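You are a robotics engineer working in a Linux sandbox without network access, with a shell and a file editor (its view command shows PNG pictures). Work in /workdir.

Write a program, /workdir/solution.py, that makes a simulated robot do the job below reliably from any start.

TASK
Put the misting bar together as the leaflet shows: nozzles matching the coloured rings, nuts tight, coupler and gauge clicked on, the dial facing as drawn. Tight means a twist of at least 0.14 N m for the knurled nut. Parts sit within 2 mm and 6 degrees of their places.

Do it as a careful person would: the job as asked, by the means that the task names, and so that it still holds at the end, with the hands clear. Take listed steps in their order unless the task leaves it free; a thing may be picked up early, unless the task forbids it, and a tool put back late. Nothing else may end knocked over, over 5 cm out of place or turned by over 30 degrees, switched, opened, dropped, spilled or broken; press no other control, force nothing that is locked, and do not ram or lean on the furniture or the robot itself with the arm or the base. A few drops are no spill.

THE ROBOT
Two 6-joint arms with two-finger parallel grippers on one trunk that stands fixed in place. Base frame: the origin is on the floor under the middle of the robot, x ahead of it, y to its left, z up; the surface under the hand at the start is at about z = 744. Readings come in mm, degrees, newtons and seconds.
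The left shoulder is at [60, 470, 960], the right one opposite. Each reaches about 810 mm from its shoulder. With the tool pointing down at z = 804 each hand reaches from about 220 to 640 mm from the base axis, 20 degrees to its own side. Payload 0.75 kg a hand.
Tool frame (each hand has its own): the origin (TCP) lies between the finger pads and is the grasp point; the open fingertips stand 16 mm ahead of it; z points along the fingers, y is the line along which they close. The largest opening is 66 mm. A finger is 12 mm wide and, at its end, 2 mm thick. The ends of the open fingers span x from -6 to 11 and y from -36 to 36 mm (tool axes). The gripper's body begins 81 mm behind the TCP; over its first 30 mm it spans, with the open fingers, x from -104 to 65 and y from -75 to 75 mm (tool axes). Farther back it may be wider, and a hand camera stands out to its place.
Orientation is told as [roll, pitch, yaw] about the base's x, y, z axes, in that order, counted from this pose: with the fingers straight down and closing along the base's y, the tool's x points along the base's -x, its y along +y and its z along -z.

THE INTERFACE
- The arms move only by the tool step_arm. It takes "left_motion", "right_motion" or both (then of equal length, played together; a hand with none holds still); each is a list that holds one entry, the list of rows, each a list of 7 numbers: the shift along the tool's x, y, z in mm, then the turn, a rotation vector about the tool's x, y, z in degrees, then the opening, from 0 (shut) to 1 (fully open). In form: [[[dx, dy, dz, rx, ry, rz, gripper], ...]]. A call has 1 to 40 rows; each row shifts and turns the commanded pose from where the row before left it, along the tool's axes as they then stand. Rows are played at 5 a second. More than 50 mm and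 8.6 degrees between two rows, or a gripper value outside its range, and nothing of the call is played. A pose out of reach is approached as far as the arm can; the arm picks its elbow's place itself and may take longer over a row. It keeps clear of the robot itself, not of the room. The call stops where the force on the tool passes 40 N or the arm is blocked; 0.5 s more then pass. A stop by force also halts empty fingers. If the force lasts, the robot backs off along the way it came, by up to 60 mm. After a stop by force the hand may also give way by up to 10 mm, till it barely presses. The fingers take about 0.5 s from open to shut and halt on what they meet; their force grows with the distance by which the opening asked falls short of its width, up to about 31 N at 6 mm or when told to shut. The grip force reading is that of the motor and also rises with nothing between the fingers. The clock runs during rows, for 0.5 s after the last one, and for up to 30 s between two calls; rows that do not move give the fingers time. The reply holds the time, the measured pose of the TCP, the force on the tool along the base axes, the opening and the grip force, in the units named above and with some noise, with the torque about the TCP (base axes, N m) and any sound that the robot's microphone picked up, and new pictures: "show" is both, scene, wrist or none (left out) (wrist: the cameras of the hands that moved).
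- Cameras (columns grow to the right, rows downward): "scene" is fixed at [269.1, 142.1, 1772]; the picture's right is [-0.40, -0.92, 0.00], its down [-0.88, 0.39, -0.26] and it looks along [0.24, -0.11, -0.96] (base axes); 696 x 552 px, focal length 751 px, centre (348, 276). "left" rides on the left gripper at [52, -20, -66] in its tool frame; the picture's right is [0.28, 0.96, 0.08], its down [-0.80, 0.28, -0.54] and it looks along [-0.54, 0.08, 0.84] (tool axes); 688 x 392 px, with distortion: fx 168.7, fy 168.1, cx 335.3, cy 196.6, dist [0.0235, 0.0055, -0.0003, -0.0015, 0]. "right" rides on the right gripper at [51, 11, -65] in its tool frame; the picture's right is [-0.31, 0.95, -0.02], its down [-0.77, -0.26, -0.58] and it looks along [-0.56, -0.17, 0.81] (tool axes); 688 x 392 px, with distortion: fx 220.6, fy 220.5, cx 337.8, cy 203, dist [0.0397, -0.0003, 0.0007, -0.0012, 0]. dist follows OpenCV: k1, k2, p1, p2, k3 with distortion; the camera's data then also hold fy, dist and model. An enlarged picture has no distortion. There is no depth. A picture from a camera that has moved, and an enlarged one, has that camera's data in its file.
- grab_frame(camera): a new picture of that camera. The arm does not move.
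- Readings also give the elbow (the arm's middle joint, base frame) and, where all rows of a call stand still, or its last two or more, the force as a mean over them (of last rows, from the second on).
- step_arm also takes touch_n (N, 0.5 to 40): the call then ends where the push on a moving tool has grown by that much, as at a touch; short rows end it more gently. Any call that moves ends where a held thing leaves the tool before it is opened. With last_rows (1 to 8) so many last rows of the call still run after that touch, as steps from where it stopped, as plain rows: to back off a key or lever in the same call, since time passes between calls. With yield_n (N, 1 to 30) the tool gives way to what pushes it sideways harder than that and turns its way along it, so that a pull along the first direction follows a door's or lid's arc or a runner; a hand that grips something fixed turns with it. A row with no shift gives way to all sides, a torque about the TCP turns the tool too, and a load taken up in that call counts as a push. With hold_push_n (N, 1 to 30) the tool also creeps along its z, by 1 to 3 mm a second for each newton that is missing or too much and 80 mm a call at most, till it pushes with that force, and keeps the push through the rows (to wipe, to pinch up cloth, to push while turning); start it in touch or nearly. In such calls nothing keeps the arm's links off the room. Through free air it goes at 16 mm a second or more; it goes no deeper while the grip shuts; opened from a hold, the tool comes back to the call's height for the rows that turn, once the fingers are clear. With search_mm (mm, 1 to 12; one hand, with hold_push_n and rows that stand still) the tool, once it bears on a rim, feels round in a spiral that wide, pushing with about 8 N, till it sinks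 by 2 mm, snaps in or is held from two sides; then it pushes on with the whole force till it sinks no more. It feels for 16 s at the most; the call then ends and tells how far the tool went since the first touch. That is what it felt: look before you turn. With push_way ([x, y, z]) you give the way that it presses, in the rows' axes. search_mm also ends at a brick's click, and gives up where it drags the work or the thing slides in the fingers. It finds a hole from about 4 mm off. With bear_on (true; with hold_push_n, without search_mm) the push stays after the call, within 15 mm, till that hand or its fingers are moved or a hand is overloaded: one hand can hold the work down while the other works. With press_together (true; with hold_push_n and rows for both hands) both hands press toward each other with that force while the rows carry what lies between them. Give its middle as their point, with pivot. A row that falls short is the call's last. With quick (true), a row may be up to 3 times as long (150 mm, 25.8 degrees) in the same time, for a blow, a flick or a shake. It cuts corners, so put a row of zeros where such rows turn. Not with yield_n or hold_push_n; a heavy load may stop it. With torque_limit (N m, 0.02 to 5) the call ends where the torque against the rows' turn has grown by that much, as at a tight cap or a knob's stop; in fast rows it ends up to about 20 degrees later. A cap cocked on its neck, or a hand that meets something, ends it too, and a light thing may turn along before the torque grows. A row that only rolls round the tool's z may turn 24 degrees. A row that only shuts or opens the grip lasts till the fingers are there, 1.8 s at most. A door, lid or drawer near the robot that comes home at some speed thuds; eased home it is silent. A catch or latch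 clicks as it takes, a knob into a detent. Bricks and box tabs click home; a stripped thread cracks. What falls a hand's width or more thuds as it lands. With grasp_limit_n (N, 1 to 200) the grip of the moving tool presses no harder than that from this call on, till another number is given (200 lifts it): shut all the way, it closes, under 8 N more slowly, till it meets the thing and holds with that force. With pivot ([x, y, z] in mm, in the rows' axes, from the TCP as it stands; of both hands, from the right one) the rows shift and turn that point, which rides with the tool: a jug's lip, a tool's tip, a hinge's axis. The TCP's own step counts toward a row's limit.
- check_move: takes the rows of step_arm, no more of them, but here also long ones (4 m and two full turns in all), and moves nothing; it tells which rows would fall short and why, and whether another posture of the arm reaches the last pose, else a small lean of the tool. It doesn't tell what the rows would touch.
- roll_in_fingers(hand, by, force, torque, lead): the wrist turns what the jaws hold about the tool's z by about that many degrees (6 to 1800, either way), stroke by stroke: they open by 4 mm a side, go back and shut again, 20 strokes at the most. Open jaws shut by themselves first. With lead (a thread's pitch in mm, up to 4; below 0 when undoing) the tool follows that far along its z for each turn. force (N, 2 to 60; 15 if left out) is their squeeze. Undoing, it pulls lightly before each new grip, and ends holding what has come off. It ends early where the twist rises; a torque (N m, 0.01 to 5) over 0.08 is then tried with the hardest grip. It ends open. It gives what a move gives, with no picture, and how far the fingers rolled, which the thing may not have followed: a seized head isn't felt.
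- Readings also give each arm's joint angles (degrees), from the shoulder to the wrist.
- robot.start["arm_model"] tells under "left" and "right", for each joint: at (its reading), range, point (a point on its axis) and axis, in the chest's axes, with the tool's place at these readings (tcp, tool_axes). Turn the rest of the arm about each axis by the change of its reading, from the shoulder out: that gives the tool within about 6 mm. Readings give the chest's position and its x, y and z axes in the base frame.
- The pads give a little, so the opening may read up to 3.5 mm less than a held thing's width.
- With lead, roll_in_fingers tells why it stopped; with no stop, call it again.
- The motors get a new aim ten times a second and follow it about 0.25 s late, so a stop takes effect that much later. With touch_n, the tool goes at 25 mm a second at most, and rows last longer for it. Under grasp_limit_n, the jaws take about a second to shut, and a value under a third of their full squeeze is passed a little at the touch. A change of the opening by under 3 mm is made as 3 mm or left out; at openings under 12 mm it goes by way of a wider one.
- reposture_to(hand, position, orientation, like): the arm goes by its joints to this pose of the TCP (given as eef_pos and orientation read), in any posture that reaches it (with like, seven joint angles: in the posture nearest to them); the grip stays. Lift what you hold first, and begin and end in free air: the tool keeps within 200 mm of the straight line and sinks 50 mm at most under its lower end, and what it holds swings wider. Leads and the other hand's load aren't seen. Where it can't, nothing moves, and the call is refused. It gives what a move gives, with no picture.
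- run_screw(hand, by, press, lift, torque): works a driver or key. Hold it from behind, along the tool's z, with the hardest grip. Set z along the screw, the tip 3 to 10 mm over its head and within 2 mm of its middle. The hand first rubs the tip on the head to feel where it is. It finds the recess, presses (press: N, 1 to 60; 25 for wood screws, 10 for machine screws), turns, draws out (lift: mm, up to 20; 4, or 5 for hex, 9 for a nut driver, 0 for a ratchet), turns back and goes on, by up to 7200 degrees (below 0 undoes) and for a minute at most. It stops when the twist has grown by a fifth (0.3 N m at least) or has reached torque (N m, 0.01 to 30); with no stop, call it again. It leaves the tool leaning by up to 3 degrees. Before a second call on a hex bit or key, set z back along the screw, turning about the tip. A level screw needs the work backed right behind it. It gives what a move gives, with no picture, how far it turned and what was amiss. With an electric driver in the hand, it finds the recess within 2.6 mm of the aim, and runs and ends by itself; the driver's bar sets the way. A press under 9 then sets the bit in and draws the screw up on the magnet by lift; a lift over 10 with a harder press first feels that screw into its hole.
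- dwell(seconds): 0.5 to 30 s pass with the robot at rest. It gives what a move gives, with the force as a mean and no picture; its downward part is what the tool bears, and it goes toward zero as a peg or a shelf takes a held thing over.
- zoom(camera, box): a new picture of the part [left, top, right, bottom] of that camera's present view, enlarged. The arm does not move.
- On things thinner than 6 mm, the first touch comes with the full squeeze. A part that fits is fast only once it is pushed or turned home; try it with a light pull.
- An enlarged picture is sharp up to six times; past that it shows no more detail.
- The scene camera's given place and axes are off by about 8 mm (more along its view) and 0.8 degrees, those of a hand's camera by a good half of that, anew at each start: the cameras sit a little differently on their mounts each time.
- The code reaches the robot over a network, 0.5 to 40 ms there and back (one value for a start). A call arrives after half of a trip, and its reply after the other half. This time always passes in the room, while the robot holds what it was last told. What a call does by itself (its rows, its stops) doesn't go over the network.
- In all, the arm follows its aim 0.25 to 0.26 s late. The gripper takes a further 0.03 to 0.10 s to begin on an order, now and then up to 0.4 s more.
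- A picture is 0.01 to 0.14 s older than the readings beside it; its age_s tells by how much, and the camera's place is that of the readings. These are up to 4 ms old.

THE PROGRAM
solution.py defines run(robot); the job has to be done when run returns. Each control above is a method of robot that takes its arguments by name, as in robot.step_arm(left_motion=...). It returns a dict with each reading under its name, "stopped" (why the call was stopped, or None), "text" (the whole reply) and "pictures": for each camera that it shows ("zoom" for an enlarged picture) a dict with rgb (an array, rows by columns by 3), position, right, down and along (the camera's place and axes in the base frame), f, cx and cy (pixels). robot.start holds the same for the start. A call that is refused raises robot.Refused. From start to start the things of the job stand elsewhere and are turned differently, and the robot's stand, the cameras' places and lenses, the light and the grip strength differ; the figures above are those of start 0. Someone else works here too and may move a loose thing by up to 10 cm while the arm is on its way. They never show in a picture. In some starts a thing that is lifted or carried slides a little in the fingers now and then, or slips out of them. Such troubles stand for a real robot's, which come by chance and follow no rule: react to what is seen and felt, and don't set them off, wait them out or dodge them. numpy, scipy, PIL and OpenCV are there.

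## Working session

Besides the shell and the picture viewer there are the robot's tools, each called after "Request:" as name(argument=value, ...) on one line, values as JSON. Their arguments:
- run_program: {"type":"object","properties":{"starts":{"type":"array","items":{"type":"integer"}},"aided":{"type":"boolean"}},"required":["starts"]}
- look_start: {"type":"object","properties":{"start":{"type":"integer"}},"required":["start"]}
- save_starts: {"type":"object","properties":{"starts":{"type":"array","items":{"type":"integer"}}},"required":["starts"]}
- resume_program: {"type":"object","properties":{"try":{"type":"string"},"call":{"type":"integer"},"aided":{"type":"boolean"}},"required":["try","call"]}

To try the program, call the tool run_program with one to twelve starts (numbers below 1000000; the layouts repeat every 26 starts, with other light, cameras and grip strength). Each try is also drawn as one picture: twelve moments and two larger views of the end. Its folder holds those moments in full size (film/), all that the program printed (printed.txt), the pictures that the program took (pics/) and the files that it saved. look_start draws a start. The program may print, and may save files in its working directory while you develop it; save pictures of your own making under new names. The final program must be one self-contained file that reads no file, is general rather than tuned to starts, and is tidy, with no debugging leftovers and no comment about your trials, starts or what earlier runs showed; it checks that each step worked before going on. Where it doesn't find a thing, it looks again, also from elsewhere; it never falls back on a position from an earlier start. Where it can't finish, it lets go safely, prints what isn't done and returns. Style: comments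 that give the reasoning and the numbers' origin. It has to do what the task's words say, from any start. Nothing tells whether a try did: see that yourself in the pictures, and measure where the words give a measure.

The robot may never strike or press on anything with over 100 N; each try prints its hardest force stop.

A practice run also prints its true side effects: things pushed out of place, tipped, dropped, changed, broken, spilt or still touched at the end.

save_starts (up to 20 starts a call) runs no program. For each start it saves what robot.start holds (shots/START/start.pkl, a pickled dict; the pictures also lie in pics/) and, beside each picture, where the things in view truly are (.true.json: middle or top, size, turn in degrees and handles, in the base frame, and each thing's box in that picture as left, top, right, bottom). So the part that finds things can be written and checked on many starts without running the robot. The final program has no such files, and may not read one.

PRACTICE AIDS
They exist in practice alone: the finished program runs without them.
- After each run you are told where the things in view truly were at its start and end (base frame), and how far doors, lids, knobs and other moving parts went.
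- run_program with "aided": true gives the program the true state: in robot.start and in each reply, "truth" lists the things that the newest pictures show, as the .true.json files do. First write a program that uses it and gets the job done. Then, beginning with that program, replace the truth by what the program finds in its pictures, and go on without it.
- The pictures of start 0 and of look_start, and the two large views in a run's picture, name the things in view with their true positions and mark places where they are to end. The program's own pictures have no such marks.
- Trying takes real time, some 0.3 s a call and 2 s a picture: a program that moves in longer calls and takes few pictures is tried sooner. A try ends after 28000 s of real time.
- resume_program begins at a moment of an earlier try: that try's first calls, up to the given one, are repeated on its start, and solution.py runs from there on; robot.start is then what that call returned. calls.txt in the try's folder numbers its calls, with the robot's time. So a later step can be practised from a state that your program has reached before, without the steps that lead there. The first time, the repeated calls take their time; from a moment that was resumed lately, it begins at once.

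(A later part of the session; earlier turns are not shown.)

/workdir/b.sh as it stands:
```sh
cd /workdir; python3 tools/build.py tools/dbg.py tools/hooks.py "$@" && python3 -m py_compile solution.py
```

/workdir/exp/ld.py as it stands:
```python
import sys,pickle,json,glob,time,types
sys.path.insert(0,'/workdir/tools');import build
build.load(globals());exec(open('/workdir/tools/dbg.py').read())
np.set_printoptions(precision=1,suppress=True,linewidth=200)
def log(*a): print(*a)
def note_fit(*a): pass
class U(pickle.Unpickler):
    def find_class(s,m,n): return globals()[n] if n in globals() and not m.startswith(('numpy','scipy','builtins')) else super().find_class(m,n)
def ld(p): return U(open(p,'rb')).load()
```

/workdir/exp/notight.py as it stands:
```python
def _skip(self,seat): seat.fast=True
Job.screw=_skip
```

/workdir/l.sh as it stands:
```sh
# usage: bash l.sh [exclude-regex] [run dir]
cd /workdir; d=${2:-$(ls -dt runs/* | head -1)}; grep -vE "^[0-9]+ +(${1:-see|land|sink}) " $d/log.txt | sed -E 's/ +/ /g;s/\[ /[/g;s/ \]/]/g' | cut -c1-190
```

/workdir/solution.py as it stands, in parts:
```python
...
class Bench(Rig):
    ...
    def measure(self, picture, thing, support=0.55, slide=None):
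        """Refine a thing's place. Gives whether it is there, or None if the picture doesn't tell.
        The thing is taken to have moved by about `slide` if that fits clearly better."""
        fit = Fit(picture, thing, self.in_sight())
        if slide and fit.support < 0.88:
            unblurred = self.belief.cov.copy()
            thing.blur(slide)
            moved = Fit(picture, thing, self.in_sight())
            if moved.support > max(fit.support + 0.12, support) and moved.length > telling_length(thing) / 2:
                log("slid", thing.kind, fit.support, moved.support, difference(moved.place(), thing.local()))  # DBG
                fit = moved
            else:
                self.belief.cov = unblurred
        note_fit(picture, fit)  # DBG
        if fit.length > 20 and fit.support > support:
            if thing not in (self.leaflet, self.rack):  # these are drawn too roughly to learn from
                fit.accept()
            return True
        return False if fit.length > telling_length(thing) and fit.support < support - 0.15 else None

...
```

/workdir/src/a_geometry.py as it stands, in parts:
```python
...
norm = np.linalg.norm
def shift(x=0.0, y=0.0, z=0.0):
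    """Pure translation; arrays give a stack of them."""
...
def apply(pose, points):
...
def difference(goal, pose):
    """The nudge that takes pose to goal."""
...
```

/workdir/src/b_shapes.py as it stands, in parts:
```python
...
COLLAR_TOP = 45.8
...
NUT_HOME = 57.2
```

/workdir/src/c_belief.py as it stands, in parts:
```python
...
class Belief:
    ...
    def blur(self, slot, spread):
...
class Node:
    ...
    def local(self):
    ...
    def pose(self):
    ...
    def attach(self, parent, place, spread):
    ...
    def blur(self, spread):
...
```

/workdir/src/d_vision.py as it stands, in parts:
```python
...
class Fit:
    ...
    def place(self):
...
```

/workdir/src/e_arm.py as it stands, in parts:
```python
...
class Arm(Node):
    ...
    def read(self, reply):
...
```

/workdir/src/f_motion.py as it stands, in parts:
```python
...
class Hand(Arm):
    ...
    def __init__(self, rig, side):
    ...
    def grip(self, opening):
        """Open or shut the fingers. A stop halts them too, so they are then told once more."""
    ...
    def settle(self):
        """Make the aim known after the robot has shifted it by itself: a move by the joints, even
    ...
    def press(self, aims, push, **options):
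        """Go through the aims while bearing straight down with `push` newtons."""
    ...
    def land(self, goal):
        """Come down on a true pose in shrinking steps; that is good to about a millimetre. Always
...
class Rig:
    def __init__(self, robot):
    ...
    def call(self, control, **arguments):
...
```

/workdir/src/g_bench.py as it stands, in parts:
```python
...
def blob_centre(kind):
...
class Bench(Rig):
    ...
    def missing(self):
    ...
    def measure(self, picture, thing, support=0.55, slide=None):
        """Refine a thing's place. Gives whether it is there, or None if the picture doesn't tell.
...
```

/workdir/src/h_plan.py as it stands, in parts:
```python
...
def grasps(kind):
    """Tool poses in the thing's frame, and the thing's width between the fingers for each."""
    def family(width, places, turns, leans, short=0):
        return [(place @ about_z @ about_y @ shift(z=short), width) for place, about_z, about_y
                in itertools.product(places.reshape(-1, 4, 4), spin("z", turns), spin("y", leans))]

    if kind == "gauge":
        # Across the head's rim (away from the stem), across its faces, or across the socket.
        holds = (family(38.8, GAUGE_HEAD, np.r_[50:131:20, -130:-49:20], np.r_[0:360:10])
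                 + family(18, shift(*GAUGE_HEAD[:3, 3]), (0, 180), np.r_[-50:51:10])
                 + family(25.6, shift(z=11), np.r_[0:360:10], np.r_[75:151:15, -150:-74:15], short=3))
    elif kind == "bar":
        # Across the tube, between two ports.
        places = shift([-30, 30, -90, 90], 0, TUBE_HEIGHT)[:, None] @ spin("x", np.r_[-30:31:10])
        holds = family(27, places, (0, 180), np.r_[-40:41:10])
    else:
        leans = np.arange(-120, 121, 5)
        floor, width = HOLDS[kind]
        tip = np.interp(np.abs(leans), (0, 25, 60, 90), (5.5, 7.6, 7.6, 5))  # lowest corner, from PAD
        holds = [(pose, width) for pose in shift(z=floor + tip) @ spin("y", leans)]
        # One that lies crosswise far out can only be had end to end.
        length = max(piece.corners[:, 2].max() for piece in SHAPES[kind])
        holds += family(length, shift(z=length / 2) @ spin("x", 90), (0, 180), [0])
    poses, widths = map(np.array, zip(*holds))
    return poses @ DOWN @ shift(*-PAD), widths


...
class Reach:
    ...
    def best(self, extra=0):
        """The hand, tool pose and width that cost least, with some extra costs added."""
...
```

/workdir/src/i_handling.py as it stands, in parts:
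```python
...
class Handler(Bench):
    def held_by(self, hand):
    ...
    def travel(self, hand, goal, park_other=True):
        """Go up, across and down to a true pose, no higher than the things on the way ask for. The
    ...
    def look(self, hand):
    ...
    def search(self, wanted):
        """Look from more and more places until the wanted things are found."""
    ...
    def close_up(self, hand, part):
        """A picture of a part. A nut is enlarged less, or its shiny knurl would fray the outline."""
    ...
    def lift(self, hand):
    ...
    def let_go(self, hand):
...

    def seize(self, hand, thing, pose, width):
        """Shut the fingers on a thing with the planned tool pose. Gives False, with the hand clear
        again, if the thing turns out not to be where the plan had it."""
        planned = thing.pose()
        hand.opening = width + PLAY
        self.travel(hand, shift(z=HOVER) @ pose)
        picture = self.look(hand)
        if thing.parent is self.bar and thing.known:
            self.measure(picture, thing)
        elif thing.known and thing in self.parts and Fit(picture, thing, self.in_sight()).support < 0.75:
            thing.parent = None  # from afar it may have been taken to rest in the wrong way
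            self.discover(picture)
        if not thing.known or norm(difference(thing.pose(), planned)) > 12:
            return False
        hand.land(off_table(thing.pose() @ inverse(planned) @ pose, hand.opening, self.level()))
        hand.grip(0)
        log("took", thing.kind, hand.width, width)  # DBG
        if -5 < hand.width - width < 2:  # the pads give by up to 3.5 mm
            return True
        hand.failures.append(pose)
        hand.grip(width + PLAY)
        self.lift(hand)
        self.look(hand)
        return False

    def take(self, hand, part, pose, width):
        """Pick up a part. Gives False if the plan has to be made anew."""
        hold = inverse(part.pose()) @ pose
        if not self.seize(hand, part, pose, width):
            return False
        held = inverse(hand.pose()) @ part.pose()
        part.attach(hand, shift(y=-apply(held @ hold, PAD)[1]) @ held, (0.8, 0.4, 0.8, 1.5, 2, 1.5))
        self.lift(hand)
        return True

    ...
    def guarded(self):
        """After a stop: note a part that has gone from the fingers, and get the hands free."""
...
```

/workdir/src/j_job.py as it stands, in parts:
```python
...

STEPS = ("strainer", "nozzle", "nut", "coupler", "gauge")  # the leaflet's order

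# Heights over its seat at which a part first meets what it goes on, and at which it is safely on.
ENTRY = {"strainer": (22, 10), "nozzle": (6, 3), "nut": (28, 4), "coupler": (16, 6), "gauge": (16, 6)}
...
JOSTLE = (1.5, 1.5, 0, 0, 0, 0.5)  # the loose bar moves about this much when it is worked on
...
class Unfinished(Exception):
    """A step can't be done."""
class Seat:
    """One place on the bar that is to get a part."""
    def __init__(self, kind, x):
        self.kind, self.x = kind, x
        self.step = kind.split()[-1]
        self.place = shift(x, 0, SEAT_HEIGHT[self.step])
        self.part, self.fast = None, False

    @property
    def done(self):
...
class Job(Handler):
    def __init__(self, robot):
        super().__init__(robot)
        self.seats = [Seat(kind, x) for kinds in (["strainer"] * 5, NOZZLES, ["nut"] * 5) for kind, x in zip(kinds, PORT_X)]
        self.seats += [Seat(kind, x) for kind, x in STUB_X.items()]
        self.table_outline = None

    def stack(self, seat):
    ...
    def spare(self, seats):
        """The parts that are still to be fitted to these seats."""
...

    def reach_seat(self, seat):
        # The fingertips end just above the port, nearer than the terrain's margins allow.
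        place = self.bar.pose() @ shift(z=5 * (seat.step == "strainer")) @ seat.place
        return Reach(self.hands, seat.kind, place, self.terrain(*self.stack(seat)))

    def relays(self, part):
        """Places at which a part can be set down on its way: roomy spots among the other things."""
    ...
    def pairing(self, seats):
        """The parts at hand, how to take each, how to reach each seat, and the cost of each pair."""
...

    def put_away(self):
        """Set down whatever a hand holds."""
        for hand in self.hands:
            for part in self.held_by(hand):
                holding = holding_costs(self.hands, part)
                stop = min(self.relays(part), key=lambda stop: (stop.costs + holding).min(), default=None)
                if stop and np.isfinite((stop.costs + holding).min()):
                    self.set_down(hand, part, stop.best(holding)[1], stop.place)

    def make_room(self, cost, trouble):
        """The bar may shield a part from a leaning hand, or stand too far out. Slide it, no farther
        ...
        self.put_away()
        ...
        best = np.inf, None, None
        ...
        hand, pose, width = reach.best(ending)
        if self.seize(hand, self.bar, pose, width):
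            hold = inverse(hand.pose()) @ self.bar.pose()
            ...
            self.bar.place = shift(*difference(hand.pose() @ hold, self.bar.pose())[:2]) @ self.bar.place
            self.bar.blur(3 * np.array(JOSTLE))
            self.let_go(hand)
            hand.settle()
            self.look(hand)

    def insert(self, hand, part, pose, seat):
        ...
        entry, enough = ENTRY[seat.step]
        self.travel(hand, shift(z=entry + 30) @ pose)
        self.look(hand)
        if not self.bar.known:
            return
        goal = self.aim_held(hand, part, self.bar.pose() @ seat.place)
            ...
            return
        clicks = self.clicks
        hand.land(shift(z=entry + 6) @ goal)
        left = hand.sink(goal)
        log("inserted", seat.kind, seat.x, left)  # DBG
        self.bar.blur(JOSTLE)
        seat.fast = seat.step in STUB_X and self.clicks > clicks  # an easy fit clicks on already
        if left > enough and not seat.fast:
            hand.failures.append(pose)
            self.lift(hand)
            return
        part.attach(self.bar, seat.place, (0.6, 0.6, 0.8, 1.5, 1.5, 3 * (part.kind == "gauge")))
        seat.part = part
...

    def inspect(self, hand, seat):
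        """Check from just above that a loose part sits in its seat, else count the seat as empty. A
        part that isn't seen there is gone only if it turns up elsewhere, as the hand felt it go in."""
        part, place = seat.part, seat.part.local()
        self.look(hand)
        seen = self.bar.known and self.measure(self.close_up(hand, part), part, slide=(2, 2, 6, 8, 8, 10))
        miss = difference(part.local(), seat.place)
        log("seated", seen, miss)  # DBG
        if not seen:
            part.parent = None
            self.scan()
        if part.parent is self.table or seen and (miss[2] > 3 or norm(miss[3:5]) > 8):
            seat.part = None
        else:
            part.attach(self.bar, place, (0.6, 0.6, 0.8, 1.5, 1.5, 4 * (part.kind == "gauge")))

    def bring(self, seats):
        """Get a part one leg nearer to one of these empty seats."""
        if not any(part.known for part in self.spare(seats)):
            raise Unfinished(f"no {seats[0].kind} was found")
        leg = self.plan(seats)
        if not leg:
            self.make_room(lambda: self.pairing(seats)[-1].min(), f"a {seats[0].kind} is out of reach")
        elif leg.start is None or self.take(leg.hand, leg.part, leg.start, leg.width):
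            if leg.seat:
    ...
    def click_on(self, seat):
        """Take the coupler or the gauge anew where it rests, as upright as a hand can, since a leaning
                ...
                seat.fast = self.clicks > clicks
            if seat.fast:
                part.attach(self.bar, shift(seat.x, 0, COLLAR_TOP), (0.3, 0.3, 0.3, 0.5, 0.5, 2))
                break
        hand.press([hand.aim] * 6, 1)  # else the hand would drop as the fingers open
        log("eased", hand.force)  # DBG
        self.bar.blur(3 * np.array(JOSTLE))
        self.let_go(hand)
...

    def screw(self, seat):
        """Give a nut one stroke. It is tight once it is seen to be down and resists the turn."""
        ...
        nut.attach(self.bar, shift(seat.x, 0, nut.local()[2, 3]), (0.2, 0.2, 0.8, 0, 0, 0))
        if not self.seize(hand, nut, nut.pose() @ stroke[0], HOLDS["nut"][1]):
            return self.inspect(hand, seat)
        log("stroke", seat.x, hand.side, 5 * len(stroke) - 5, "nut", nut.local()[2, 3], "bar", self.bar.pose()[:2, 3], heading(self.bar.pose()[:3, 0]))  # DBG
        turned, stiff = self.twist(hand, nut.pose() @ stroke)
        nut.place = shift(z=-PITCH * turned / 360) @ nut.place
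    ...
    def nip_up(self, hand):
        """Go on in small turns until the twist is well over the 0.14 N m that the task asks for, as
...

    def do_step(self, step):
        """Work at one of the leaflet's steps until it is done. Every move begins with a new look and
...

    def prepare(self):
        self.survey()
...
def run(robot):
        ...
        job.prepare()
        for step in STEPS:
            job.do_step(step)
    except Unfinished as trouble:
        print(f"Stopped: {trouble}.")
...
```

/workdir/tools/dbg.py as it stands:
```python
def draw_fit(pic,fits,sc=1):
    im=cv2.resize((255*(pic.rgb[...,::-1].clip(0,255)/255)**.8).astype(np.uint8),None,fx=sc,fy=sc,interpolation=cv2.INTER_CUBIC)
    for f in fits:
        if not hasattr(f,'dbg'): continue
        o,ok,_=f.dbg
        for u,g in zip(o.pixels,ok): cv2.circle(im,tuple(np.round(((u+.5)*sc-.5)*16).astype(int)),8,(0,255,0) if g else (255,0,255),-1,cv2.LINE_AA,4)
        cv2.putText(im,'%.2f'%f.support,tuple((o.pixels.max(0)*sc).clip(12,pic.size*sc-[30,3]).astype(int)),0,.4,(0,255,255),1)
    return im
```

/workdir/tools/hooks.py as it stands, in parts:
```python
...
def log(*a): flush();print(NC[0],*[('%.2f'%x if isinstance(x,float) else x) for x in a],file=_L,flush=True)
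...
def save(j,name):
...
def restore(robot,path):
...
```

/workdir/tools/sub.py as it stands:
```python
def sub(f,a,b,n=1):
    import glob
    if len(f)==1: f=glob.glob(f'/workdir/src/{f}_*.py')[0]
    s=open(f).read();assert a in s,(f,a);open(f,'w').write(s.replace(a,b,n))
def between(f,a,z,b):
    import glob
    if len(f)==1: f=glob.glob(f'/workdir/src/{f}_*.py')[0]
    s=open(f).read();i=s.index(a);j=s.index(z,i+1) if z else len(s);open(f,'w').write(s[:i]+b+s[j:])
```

```bash
cd /workdir && cat > g.sh <<'E'
# bash g.sh RUN from to [exclude]
awk -v a=$2 -v b=$3 '$1>=a && $1<=b' /workdir/runs/$1/log.txt | grep -vE "^[0-9]+ +(${4:-XXX}) " | sed -E 's/ +/ /g;s/\[ /[/g;s/ \]/]/g' | cut -c1-${W:-130}
E
bash g.sh 035_start4 372 392; echo; bash g.sh 035_start12 526 536 'land|see'; ls runs/035_start4/d03[78]*
```

```text
372 land left [-1.5 -0.4 -6.8 -0.2 0.1 -0.6] [0.4 -2.5 4.2] 74.34
373 land left [-0.1 -0.6 -2.7 -0.2 0.1 -0.7] [0.5 -3.1 3.7] 74.94
374 land left [-0.3 -0. 0.5 -0.3 0.1 -0.8] [0.3 -3. 4.2] 74.95
374 landed 0 [-0.3 -0. 0.5 -0.3 0.1 -0.8]
375 sink [-0. -0.6 29.7 0.3 -0.1 0.8] [0.5 -2.3 3.5] [2. -0.1 2.1]
376 sink [-1. -0.3 23.4 0.4 -0. 0.5] [2.6 -0.8 5.3] [-0.5 -0.3 2.5]
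377 sink [-0.8 -0.4 19.1 0.4 -0. 0.5] [3.3 -0.2 5.1] [-0.2 -0.2 2.4]
378 sink [-0.4 -0.4 15.3 0.3 -0.1 0.5] [3.5 0.1 4.4] [-0.6 -0.4 2.2]
379 sink [-0.4 0.1 9.7 0.5 0. 0.5] [3.9 -0.2 5.4] [-1.6 0.2 2.7]
380 sink [0.3 0.7 5.1 0.5 0.1 0.7] [3.6 -0.8 5.4] [-0.6 1.5 3.7]
381 TEXT step_arm heard: thud
381 sink [0.7 0.4 0. 0.3 0.4 1.2] [2.4 -2.1 6.] [-1.6 2.2 3.1]
381 inserted nut -120 0.00
384 see left bar0.97/392 lea0.71/503 rac1.00/31 gau0.77/235 cou0.95/94 nut1.00/112
385 see left nut0.98/109
385 seated True [0.5 0.1 -0.2 0.4 -0.2 0.]
385 LEG nut [616.4 -130.5] right cost 3.9 to -60 lean [40. 40.]
388 see right bar0.95/140 gau0.96/115 nut0.98/122
388 land right [3.1 3.4 -33.2 1. -0.9 -0.1] [2.8 2.8 7.7] 47.51
389 land right [0.1 0.3 -11.4 -0.2 0. 0.2] [3. 3.2 8.] 46.89
390 land right [1. -0.1 -3.4 -0.3 -0.3 0.2] [4.1 3.1 8.6] 46.58
391 land right [-0.4 -0.9 -3.8 -0.5 -0.1 0.3] [4.7 -0.2 4.8] 46.07
392 landed 0 [-0.8 -1.4 -4. -0.9 -0. 0.3]

527 landed 1 [0.9 0.4 0.1 -0.2 0.5 -0.2]
528 took gauge 37.20 38.80
528 press 2 [0.3 0.7 2.8] 0.08 30.20
529 press 12 [-3.8 -3.1 6.7] -0.12 30.40
530 press 18 [-2.5 0.2 11.3] -0.33 31.09
531 press 23 [-4.2 -0.9 20.2] -0.55 32.28
532 press 27 [-4.6 -2.4 24.1] -0.66 32.88
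533 press 30 [-6.1 -5.6 23.9] -0.54 33.88
534 press 30 [-9.3 -9.2 29.5] -0.49 35.10
536 eased [-9.8 -7.5 8.]
runs/035_start4/d0370.jpg
runs/035_start4/d0384.jpg
runs/035_start4/d0385.jpg
runs/035_start4/d0388.jpg
```

```bash
cd /workdir && bash g.sh 035_start4 340 371 'land|sink'; grep -E "LEG (yellow|nut)|inserted (yellow|nut)" runs/035_start4/log.txt | sed -E 's/ +/ /g' | cut -c1-100; ls runs/035_start4/d03[3-6]*; rm -f v/a.png; d=runs/035_start4; python3 tools/mont.py v/a.png 2 1 $d/d0369.jpg $d/d0384.jpg
```

```text
341 see right bar0.95/537 lea0.99/173 rac0.75/65 nut0.94/131
342 see right nut0.99/81
345 landed 0 [0.3 0.1 -0.5 0.2 -0.2 0.1]
354 inserted nut 0 0.33
357 see right bar0.96/425 lea1.00/195 rac0.74/101 gau0.94/175 nut0.97/98
358 see right nut0.88/103
358 seated True [0.3 -0.5 -1.2 0.2 0.5 0.]
358 LEG nut [372.7 -146.7] left cost 1.7 to -120 lean [40. 40.]
362 see left bar0.52/415 nut1.00/121
365 landed 0 [-0. -0.4 0.2 -0.7 -0.1 -0.4]
366 took nut 30.80 31.60
369 see left bar0.95/332 lea0.99/297 gau0.81/238 nut1.00/65
370 see left nut0.65/55
167 LEG yellow nozzle [370.5 -99.7] right cost 0.0 to 120 lean [5. 5.]
184 inserted yellow nozzle 120 0.12
207 LEG yellow nozzle [348.1 54.9] left cost 0.8 to -60 lean [25. 25.]
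229 inserted yellow nozzle -60 0.01
280 LEG nut [ 380.9 -380.6] right cost 0.0 to 120 lean [5. 5.]
302 inserted nut 120 0.54
306 LEG nut [ 318. -445.3] right cost 0.4 to 60 lean [15. 15.]
328 inserted nut 60 0.33
332 LEG nut [ 397. -292.] right cost 0.7 to 0 lean [20. 20.]
354 inserted nut 0 0.33
358 LEG nut [ 372.7 -146.7] left cost 1.7 to -120 lean [40. 40.]
381 inserted nut -120 0.00
385 LEG nut [ 616.4 -130.5] right cost 3.9 to -60 lean [40. 40.]
410 inserted nut -60 0.54
runs/035_start4/d0331.jpg
runs/035_start4/d0332.jpg
runs/035_start4/d0334.jpg
runs/035_start4/d0341.jpg
runs/035_start4/d0342.jpg
runs/035_start4/d0357.jpg
runs/035_start4/d0358.jpg
runs/035_start4/d0362.jpg
runs/035_start4/d0369.jpg
```

View /workdir/v/a.png

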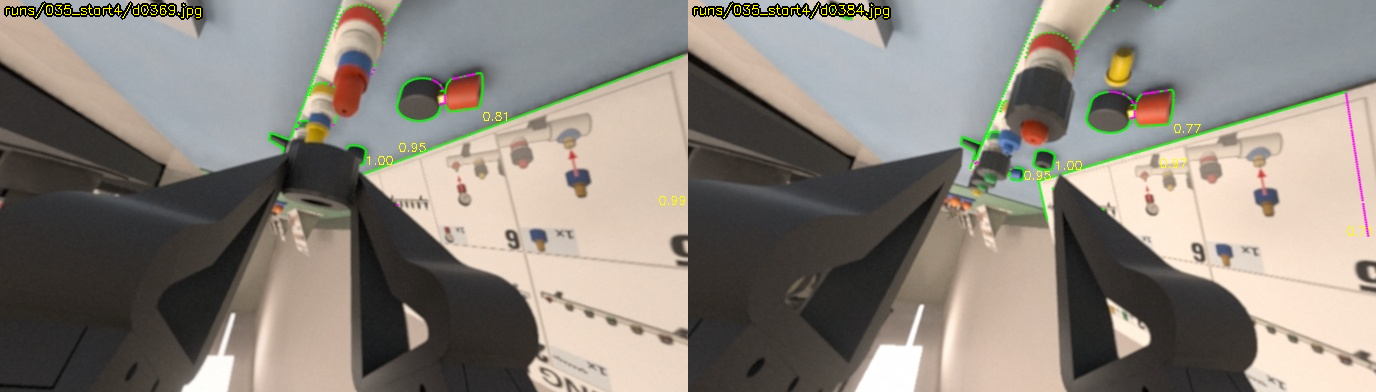

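```bash
cd /workdir
cat > /tmp/e.py <<'E'
exec(open('/workdir/tools/sub.py').read())
sub('j','''        self.part, self.fast = None, False
''','''        self.spread = (0.6, 0.6, 0.8, 1.5, 1.5, 4 * (kind == "gauge"))  # of a part that rests in it
        self.part = None
        self.tried = self.turned = self.fast = False
''')
sub('j','''    def reach_seat(''','''    def open_seats(self):
        """The seats that are left of the first step that isn't done."""
        seats = [seat for seat in self.seats if not seat.done]
        return [seat for seat in seats if seat.step == seats[0].step]

    def review(self, picture, fallen=True):
        """Parts can also be knocked or taken out of their seats, as long as nothing holds them."""
        super().review(picture, fallen)
        held_down = [seat.x for seat in self.seats if seat.turned or seat.fast]
        for seat in self.seats:
            if seat.part and self.bar.known and seat.x not in held_down and self.measure(picture, seat.part) is False:
                log("unseated", seat.kind, seat.x)  # DBG
                seat.part.parent = seat.part = None

    def discover(self, picture, fallen=True):
        """A missing part may also be in a seat that it was brought to."""
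        super().discover(picture, fallen)
        for seat in self.seats:
            part = next((part for part in self.missing() if part.kind == seat.kind), None)
            if part and self.bar.known and seat.tried and not seat.part:
                part.attach(self.bar, seat.place, seat.spread)
                if self.measure(picture, part, support=0.7):
                    log("reseated", seat.kind, seat.x)  # DBG
                    seat.part = part
                else:
                    part.parent = None

    def reach_seat(''')
sub('j','''        self.travel(hand, shift(z=entry + 30) @ pose)
        self.look(hand)
        if not self.bar.known:
''','''        below = self.stack(seat)
        self.travel(hand, shift(z=entry + 30) @ pose)
        self.look(hand)
        if not self.bar.known or self.stack(seat) != below:
''')
sub('j','''        clicks = self.clicks
        hand.land(shift''','''        clicks, seat.tried = self.clicks, True
        hand.land(shift''')
sub('j','''(0.6, 0.6, 0.8, 1.5, 1.5, 3 * (part.kind == "gauge")))''','seat.spread)')
between('j','    def inspect','    def bring','''    def inspect(self, hand, seat):
        """Check from just above that a part sits low and straight in its seat. Else the seat counts as
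        empty again, and the part is taken anew or looked for."""
        self.look(hand)
        part = seat.part
        if part and part.known and not seat.turned:
            seen = self.measure(self.close_up(hand, part), part, slide=(2, 2, 6, 8, 8, 10))
            miss = difference(part.local(), seat.place)
            log("seated", seen, miss)  # DBG
            if not seen:
                part.parent = None
            if not seen or miss[2] > 3 or norm(miss[3:5]) > 8:
                seat.part = None

    def uncover(self, seat):
        """Take a loose part off again, since one beneath it has gone."""
        reach = self.reach_seat(seat)
        if np.isinf(reach.costs.min()):
            raise Unfinished(f"a part is missing under a {seat.kind}")
        if self.take(seat.part, *reach.best()):
            seat.part = None

''')
sub('i','def take(self, hand, part, pose, width)','def take(self, part, hand, pose, width)')
sub('i','def seize(self, hand, thing, pose, width)','def seize(self, thing, hand, pose, width)')
sub('i','self.seize(hand, part,','self.seize(part, hand,')
sub('j','self.seize(hand, part,','self.seize(part, hand,')
sub('j','self.seize(hand, nut,','self.seize(nut, hand,')
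sub('j','self.seize(hand, self.bar,','self.seize(self.bar, hand,')
sub('j','self.take(leg.hand, leg.part,','self.take(leg.part, leg.hand,')
sub('j','''        turned, stiff = self.twist''','''        seat.turned = True
        turned, stiff = self.twist''')
between('j','    def do_step','    def prepare','''    def advance(self, seats):
        """Make the next move for the open seats of a step."""
        empty = [seat for seat in seats if not seat.part]
        covers = [upper for lower, upper in itertools.combinations(self.seats, 2)
                  if lower in empty and upper.x == lower.x and upper.part]
        if any(covers or part not in self.spare(empty) for hand in self.hands for part in self.held_by(hand)):
            self.put_away()
        elif covers:
            self.uncover(covers[-1])
        elif empty:
            self.bring(empty)
        elif seats[0].step == "nut":
            self.screw(seats[0])
        else:
            self.click_on(seats[0])

    def work(self):
        """Go through the leaflet's steps. Every move begins with a new look and a new plan, so one
        that went wrong is simply followed by another."""
        moves = collections.Counter()
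        while seats := self.open_seats():
            progress = sum(seat.done + bool(seat.part) for seat in self.seats)
            if not moves[progress] and progress in (10, 20, 25, 30, 31, 32, 33): save(self, f"p{progress}")  # DBG
            moves[progress] += 1
            if moves[progress] > (45 if seats[0].turned else 20):
                raise Unfinished(f"the {seats[0].step} step didn't succeed after many tries")
            with self.guarded():
                self.search([self.bar] + self.spare(seats))
                if not self.bar.known:
                    raise Unfinished("the bar wasn't found")
                if self.open_seats() == seats:
                    self.advance(seats)

''')
sub('j','''        for step in STEPS:
            job.do_step(step)
''','''        job.work()
''')
between('j','STEPS = (','# Heights over','')
sub('j','''        super().__init__(robot)
''','''        super().__init__(robot)
        # In the leaflet's order.
''')
E
python3 /tmp/e.py; cat > exp/x9.py <<'E'
def run(robot):
    j=restore(robot,'/workdir/runs/035_start12/coupler.pkl')
    for s in j.seats: s.tried=s.turned=False;s.spread=Seat(s.kind,s.x).spread
    while not j.seats[-1].part: j.advance(j.open_seats())
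    g=j.seats[-1].part;j.seize(g,*j.reach(g).best());save(j,'seized')
E
bash b.sh exp/x9.py; grep "SAVED coupler" runs/035_start{12,20,4}/log.txt; bash g.sh 035_start20 500 511 'land|see'
cat > /tmp/p.py <<'E'
exec(open('/workdir/exp/ld.py').read())
self=j=ld('/workdir/runs/035_start4/coupler.pkl')[0];g=j.parts[0]
j.bar.place=shift(-40,10)@j.bar.place
parts, starts, taking, goals, costs=j.pairing(j.seats[-1:]);print(costs)
R=j.relays(g);print(len(R),np.unique(np.array([r.place[:2,3] for r in R]).round(-2),axis=0))
h,k=np.nonzero(np.isfinite(taking[0]));print(h,k)
for a,b in zip(h,k): print([ (r.place[:3,3],r.costs[a,b]) for r in R if np.isfinite(r.costs[a,b])][:3])
print([(apply(r.place,blob_centre('gauge'))[:2]) for r in R if r.place[2,2]<.5][::8])
E
python3 /tmp/p.py
```

```text
runs/035_start12/log.txt:472 SAVED coupler
runs/035_start20/log.txt:455 SAVED coupler
runs/035_start4/log.txt:470 SAVED coupler
502 landed 0 [-0.2 -0.4 -0.3 -0.2 0.6 0.2]
503 took gauge 37.40 38.80
503 press 2 [-3.5 -3.4 2.3] 0.09 10.51
504 press 12 [-2.7 -2.8 5.4] 0.09 10.51
505 press 18 [-0.8 -2.3 12.7] 0.01 11.41
506 press 23 [-6.5 -3.9 22.] -0.11 11.71
507 press 27 [-7.5 -5.3 23.1] -0.10 12.01
508 press 30 [-5.4 -4.4 28.8] -0.19 12.72
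509 press 30 [-5.3 -4.2 30.2] -0.31 13.42
511 eased [-4.7 -3.5 3.]
[[9.1]]
112 [[ 300. -200.]
 [ 300. -100.]
 [ 300.    0.]
 [ 300.  100.]
 [ 400. -200.]
 [ 400. -100.]]
[0] [540]
[(array([321.6, -40. , 748.5]), np.float64(3.3492156127905472)), (array([ 306.6, -115. ,  748.5]), np.float64(3.3492156127905472)), (array([ 363.2, -151.8,  748.5]), np.float64(3.470764095029684))]
[array([310., -40.]), array([ 295., -115.]), array([370., -85.]), array([ 355., -160.]), array([ 295., -205.]), array([ 370., -235.])]
```

```bash
cd /workdir && cat > /tmp/e.py <<'E'
exec(open('/workdir/tools/sub.py').read())
sub('h','''        # Across the tube, between two ports.
        places = shift([-30, 30, -90, 90]''','''        # Across the tube beside the middle port; held farther out, the bar would slew when it's slid.
        places = shift([-30, 30]''')
E
python3 /tmp/e.py; bash b.sh exp/x9.py
```

```text
(no output)
```

Request:
resume_program(try="035_start12", call=472)

```text
start 12: the program ran to its end; ended at 810 s after 56 calls; force stops 0; side effects: mb gauge is still touched; picture: runs/036_start12/film.png
truly, at the start (base frame, mm): misting bar middle [544.0, 101.0, 776.0], turned -83.0 degrees; strainer middle [467.0, 43.0, 763.0], turned 28.0 degrees; red nozzle middle [401.0, 21.0, 754.0], turned 4.0 degrees; strainer middle [537.0, 340.0, 763.0], turned -93.0 degrees; yellow nozzle middle [367.0, 170.0, 754.0], turned -85.0 degrees; strainer middle [531.0, 442.0, 763.0], turned 111.0 degrees; green nozzle middle [592.0, -217.0, 754.0], turned 140.0 degrees; strainer middle [451.0, -15.0, 763.0], turned 159.0 degrees; green nozzle middle [531.0, -200.0, 754.0], turned -164.0 degrees; strainer middle [369.0, 124.0, 763.0], turned 149.0 degrees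; yellow nozzle middle [483.0, -301.0, 754.0], turned 89.0 degrees; knurled nut middle [335.0, -343.0, 755.0], turned -72.0 degrees; knurled nut middle [356.0, -11.0, 755.0], turned -120.0 degrees; knurled nut middle [681.0, -203.0, 755.0], turned 72.0 degrees; knurled nut middle [703.0, -144.0, 755.0], turned 94.0 degrees; knurled nut middle [306.0, -193.0, 755.0], turned -9.0 degrees
truly, at the end (base frame, mm): misting bar middle [544.0, 104.0, 776.0], turned -82.0 degrees; strainer middle [544.0, 104.0, 805.0], turned -48.0 degrees; red nozzle middle [527.0, 223.0, 827.0], turned -171.0 degrees; strainer middle [536.0, 164.0, 805.0], turned 116.0 degrees; yellow nozzle middle [535.0, 164.0, 827.0], turned 20.0 degrees; green nozzle middle [552.0, 44.0, 827.0], turned 132.0 degrees; strainer middle [561.0, -15.0, 805.0], turned -176.0 degrees; green nozzle middle [544.0, 104.0, 827.0], turned 153.0 degrees; strainer middle [528.0, 223.0, 805.0], turned 61.0 degrees; yellow nozzle middle [560.0, -15.0, 827.0], turned 58.0 degrees; knurled nut middle [527.0, 223.0, 819.0], turned 26.0 degrees; knurled nut middle [535.0, 163.0, 819.0], turned 177.0 degrees; knurled nut middle [560.0, -15.0, 819.0], turned 111.0 degrees; knurled nut middle [552.0, 45.0, 819.0], turned 90.0 degrees; knurled nut middle [544.0, 104.0, 819.0], turned -18.0 degrees; hose coupler middle [518.0, 290.0, 813.0], turned 98.0 degrees
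```

```bash
cd /workdir && bash l.sh 'land|sink|see' | tail -12
```

```text
488 landed 0 [0.4 -0.5 -0. 0.6 -0.6 0.2]
494 LEG gauge [311.6 -37.5] right cost 0.9 to 188 lean [30. 30.]
499 landed 0 [2.1 2.6 0.4 0.9 0.1 0.1]
502 landed 1 [0.8 0.9 -1.5 -0. 0. 0.]
503 took gauge 37.50 38.80
510 landed 0 [0.3 0.6 1.6 0.2 -0. 0.4]
515 inserted gauge 188 0.60
519 seated True [-0.1 -0.5 0.2 -0.4 0. -0.3]
523 landed 0 [2. 2.8 0. 0.4 -0.7 0.5]
527 landed 1 [0.5 0.8 1.6 0. 0. 0.]
528 took gauge 37.20 38.80
528 SAVED seized
```

```bash
cd /workdir && cat > exp/x9.py <<'E'
def run(robot):
    j=restore(robot,'/workdir/runs/036_start12/seized.pkl');h=j.hands[1];c=j.clicks;P=h.pose()
    for push in (8,12,15,18,21,24,27,30):
        if j.clicks==c:
            h.press([h.aim]*10,push,yield_n=2);log('P',push,h.force,difference(h.pose(),P),h.torque*10)
    j.call('dwell',seconds=1);log('after',h.force,difference(h.pose(),P))
    h.settle();j.call('dwell',seconds=1);log('settled',h.force,difference(h.pose(),P))
    h.grip(52);log('open',h.force,difference(h.pose(),P));j.lift(h);j.look(h)
E
bash b.sh exp/x9.py
```

```text
(no output)
```

Request:
resume_program(try="036_start12", call=528)

```text
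start 12: the program ran to its end; ended at 835 s after 13 calls; force stops 0; side effects: none; picture: runs/037_start12/film.png
truly, at the start (base frame, mm): misting bar middle [544.0, 101.0, 776.0], turned -83.0 degrees; strainer middle [467.0, 43.0, 763.0], turned 28.0 degrees; red nozzle middle [401.0, 21.0, 754.0], turned 4.0 degrees; strainer middle [537.0, 340.0, 763.0], turned -93.0 degrees; yellow nozzle middle [367.0, 170.0, 754.0], turned -85.0 degrees; strainer middle [531.0, 442.0, 763.0], turned 111.0 degrees; green nozzle middle [592.0, -217.0, 754.0], turned 140.0 degrees; strainer middle [451.0, -15.0, 763.0], turned 159.0 degrees; green nozzle middle [531.0, -200.0, 754.0], turned -164.0 degrees; strainer middle [369.0, 124.0, 763.0], turned 149.0 degrees; yellow nozzle middle [483.0, -301.0, 754.0], turned 89.0 degrees; knurled nut middle [335.0, -343.0, 755.0], turned -72.0 degrees; knurled nut middle [356.0, -11.0, 755.0], turned -120.0 degrees; knurled nut middle [681.0, -203.0, 755.0], turned 72.0 degrees; knurled nut middle [703.0, -144.0, 755.0], turned 94.0 degrees; knurled nut middle [306.0, -193.0, 755.0], turned -9.0 degrees
truly, at the end (base frame, mm): misting bar middle [547.0, 105.0, 776.0], turned -81.0 degrees; red nozzle middle [529.0, 224.0, 827.0], turned -171.0 degrees; yellow nozzle middle [538.0, 164.0, 827.0], turned 19.0 degrees; green nozzle middle [556.0, 46.0, 827.0], turned 128.0 degrees; green nozzle middle [547.0, 105.0, 827.0], turned 151.0 degrees; yellow nozzle middle [565.0, -13.0, 827.0], turned 59.0 degrees; knurled nut middle [529.0, 224.0, 819.0], turned 27.0 degrees; knurled nut middle [538.0, 164.0, 819.0], turned 178.0 degrees; knurled nut middle [564.0, -14.0, 819.0], turned 111.0 degrees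; knurled nut middle [555.0, 46.0, 819.0], turned 91.0 degrees; knurled nut middle [547.0, 105.0, 819.0], turned -18.0 degrees; hose coupler middle [519.0, 291.0, 813.0], turned 99.0 degrees; pressure gauge middle [574.0, -81.0, 825.0], turned -82.0 degrees; leaflet middle [791.0, 154.0, 877.0], turned -80.0 degrees; strainer holder middle [432.0, 219.0, 754.0], turned -89.0 degrees
```

```bash
cd /workdir && bash l.sh 'land|sink' | tail -22
```

```text
529 P 8 [-2.8 -2.7 11.2] [1.9 0.7 -0.7 0.2 -1. 0.3] [-2.5 1.6 -0.9]
530 P 12 [-12. -10.7 11.9] [3.4 0.8 -1.2 0.3 -1.4 0.3] [0.3 -1.7 0.5]
531 P 15 [-4.1 -3.1 15.9] [3.7 1.1 -1.4 0.1 -1.8 0.4] [-1.9 -0.2 -0.5]
532 P 18 [-15.1 -13.8 17.4] [3.9 1.2 -1.6 0. -2. 0.5] [0.5 -1.6 1.6]
533 P 21 [-1. 0.5 21.8] [4. 1.1 -1.8 0.3 -2.7 0.5] [-3.6 0.9 -0.9]
534 P 24 [-5.8 -2.7 29.2] [4.7 1.6 -1.8 0.1 -3.4 0.7] [-4.3 0.8 -1.5]
535 TEXT step_arm heard: snap
535 P 27 [-6.8 -3.8 32.1] [5.1 2. -2.2 -0.1 -3.9 0.6] [-3.4 -0.3 -1.]
536 after [-4.5 -3.8 30.9] [5.1 2.1 -2.2 -0.1 -3.9 0.7]
538 settled [-5.6 -3.6 11.1] [5. 2. -1.9 -0.2 -4. 0.7]
539 open [1.4 1.1 0.9] [5.9 1.3 -1.2 -0.2 -4.4 0.5]
```

```bash
cd /workdir
cat > /tmp/e.py <<'E'
exec(open('/workdir/tools/sub.py').read())
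between('j','        clicks = self.clicks\n        for push in (2,','    def screw','''        if part.kind == "gauge":  # once it has clicked, it no longer swivels
            hand.press([hand.turned(difference(self.bar.pose() @ hold, hand.pose())[5])] * 4, 2)
        clicks, pushes = self.clicks, [15, 22, 26, 30, 30]
        with contextlib.suppress(Blocked):  # the joints' friction may take the reading over its limit
            while pushes and self.clicks == clicks:
                log("press", pushes[0], hand.force, difference(self.bar.pose() @ hold, hand.pose())[3:])  # DBG
                hand.press([hand.aim] * 12, pushes.pop(0), yield_n=2)
        seat.fast = self.clicks > clicks
        part.attach(self.bar, shift(seat.x, 0, COLLAR_TOP) if seat.fast else seat.place, seat.spread)
        self.release(hand)

''')
sub('j','''    def put_away(''','''    def release(self, hand):
        """Let go after bearing on the bar. The push is ended first, or the hand would drop."""
        self.bar.blur(JOSTLE)
        hand.settle()
        self.let_go(hand)

    def put_away(''')
sub('j','''            self.bar.blur(3 * np.array(JOSTLE))
            self.let_go(hand)
            hand.settle()
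''','''            self.release(hand)
''')
sub('j','''        self.bar.blur(JOSTLE)
        self.let_go(hand)
        hand.settle()
''','''        self.release(hand)
''')
E
python3 /tmp/e.py; bash g.sh 035_start12 386 412 'land|sink'; rm -f v/a.png; d=runs/035_start12; python3 tools/mont.py v/a.png 2 1 $d/d0394.jpg $d/d0403.jpg
```

```text
387 see right nut1.00/112
390 landed 0 [2.1 1. 0.5 0.3 -1. 0.4]
391 took nut 30.80 31.60
394 slid bar 0.45 0.67 [-2.6 -0.3 0. 0. 0. 0.7]
394 see right bar0.67/375 cou0.91/184
395 see right nut0.96/77
398 landed 0 [0.9 0.9 0.9 0.1 -0. 0.2]
403 slid bar 0.35 0.58 [18.4 1. 0. 0. 0. 1.]
403 see right bar0.58/265 gau1.00/44 cou0.72/97 nut1.00/114
403 LEG nut [308.7 -25.4] left cost 0.0 to -120 lean [0. 0.]
407 see left gau0.93/147 cou0.89/178 nut0.77/114
410 landed 0 [1.7 -2.3 2.2 -0.7 -0.2 0.]
```

View /workdir/v/a.png

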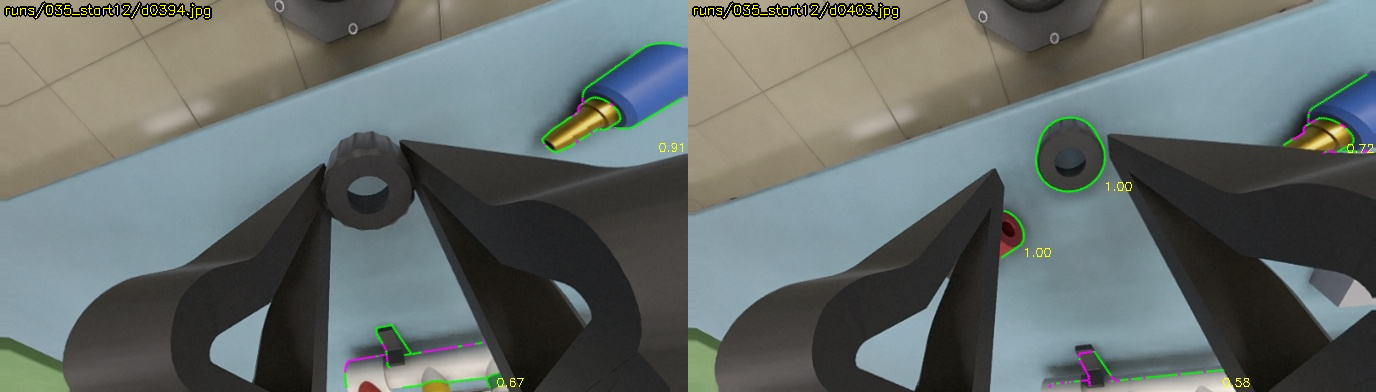

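```bash
cd /workdir && cat > /tmp/e.py <<'E'
exec(open('/workdir/tools/sub.py').read())
sub('g','max(fit.support + 0.12, support)','max(fit.support + 0.12, 0.7)')
E
python3 /tmp/e.py; grep -n "release\|yield_n" src/j_job.py; sed -n '/def click_on/,/def twist/p' src/j_job.py | grep -v DBG; bash b.sh exp/notight.py; python3 -m pyflakes solution.py 2>&1 | head
```

```text
128:    def release(self, hand):
168:            self.release(hand)
251:                hand.press([hand.aim] * 12, pushes.pop(0), yield_n=2)
254:        self.release(hand)
275:        self.release(hand)
    def click_on(self, seat):
        """Take the coupler or the gauge anew where it rests, as upright as a hand can, since a leaning
        wrist gives way. Press harder and harder till it clicks: that takes up to about 25 N."""
        part = seat.part
        reach = self.reach(part)
        if np.isinf(reach.costs.min()):
            return self.make_room(lambda: self.reach(part).costs.min(), f"the {part.kind} can't be pressed")
        hand, pose, width = reach.best()
        hold = inverse(part.pose()) @ pose
        if not self.seize(part, hand, pose, width):
            return self.inspect(hand, seat)
        if part.kind == "gauge":  # once it has clicked, it no longer swivels
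            hand.press([hand.turned(difference(self.bar.pose() @ hold, hand.pose())[5])] * 4, 2)
        clicks, pushes = self.clicks, [15, 22, 26, 30, 30]
        with contextlib.suppress(Blocked):  # the joints' friction may take the reading over its limit
            while pushes and self.clicks == clicks:
                hand.press([hand.aim] * 12, pushes.pop(0), yield_n=2)
        seat.fast = self.clicks > clicks
        part.attach(self.bar, shift(seat.x, 0, COLLAR_TOP) if seat.fast else seat.place, seat.spread)
        self.release(hand)

    def screw(self, seat):
        """Give a nut one stroke. It is tight once it is seen to be down and resists the turn."""
        nut = seat.part

        def strokes():
            stroke = best_stroke(self.hands, nut.pose(), self.terrain(*self.stack(seat)))[1]
            return 1080 / (5 * len(stroke)) if len(stroke) else np.inf

        if strokes() > 20:
            return self.make_room(strokes, "a nut can't be turned")
        hand, stroke = best_stroke(self.hands, nut.pose(), self.terrain(*self.stack(seat)))
        nut.attach(self.bar, shift(seat.x, 0, nut.local()[2, 3]), (0.2, 0.2, 0.8, 0, 0, 0))
        if not self.seize(nut, hand, nut.pose() @ stroke[0], HOLDS["nut"][1]):
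            return self.inspect(hand, seat)
        seat.turned = True
        turned, stiff = self.twist(hand, nut.pose() @ stroke)
        nut.place = shift(z=-PITCH * turned / 360) @ nut.place
        seat.fast = stiff and nut.local()[2, 3] < NUT_HOME + 1.2 and self.nip_up(hand)
        self.release(hand)

    def twist(self, hand, poses):
python3.13: No module named pyflakes
```

```bash
cd /workdir && cat > /tmp/e.py <<'E'
exec(open('/workdir/tools/sub.py').read())
sub('j','''        part.attach(self.bar, shift(seat.x, 0, COLLAR_TOP) if seat.fast else seat.place, seat.spread)
''','''        if seat.fast:
            part.attach(self.bar, shift(seat.x, 0, COLLAR_TOP), seat.spread)
        else:
            part.blur(seat.spread)
            hand.failures.append(pose)
''')
sub('j','''        seat.fast = stiff and nut.local()[2, 3] < NUT_HOME + 1.2 and self.nip_up(hand)
''','''        # The more often it resists, the less its measured height has to bear that out.
        seat.stops += stiff
        seat.fast = stiff and nut.local()[2, 3] < NUT_HOME + min(seat.stops, 3) and self.nip_up(hand)
        if stiff and not seat.fast: log("stiff", seat.x, turned, nut.local()[2, 3])  # DBG
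''')
sub('j','''        self.tried = self.turned = self.fast = False
''','''        self.tried = self.turned = self.fast = False
        self.stops = 0
''')
E
python3 /tmp/e.py; bash b.sh
```

```text
(no output)
```

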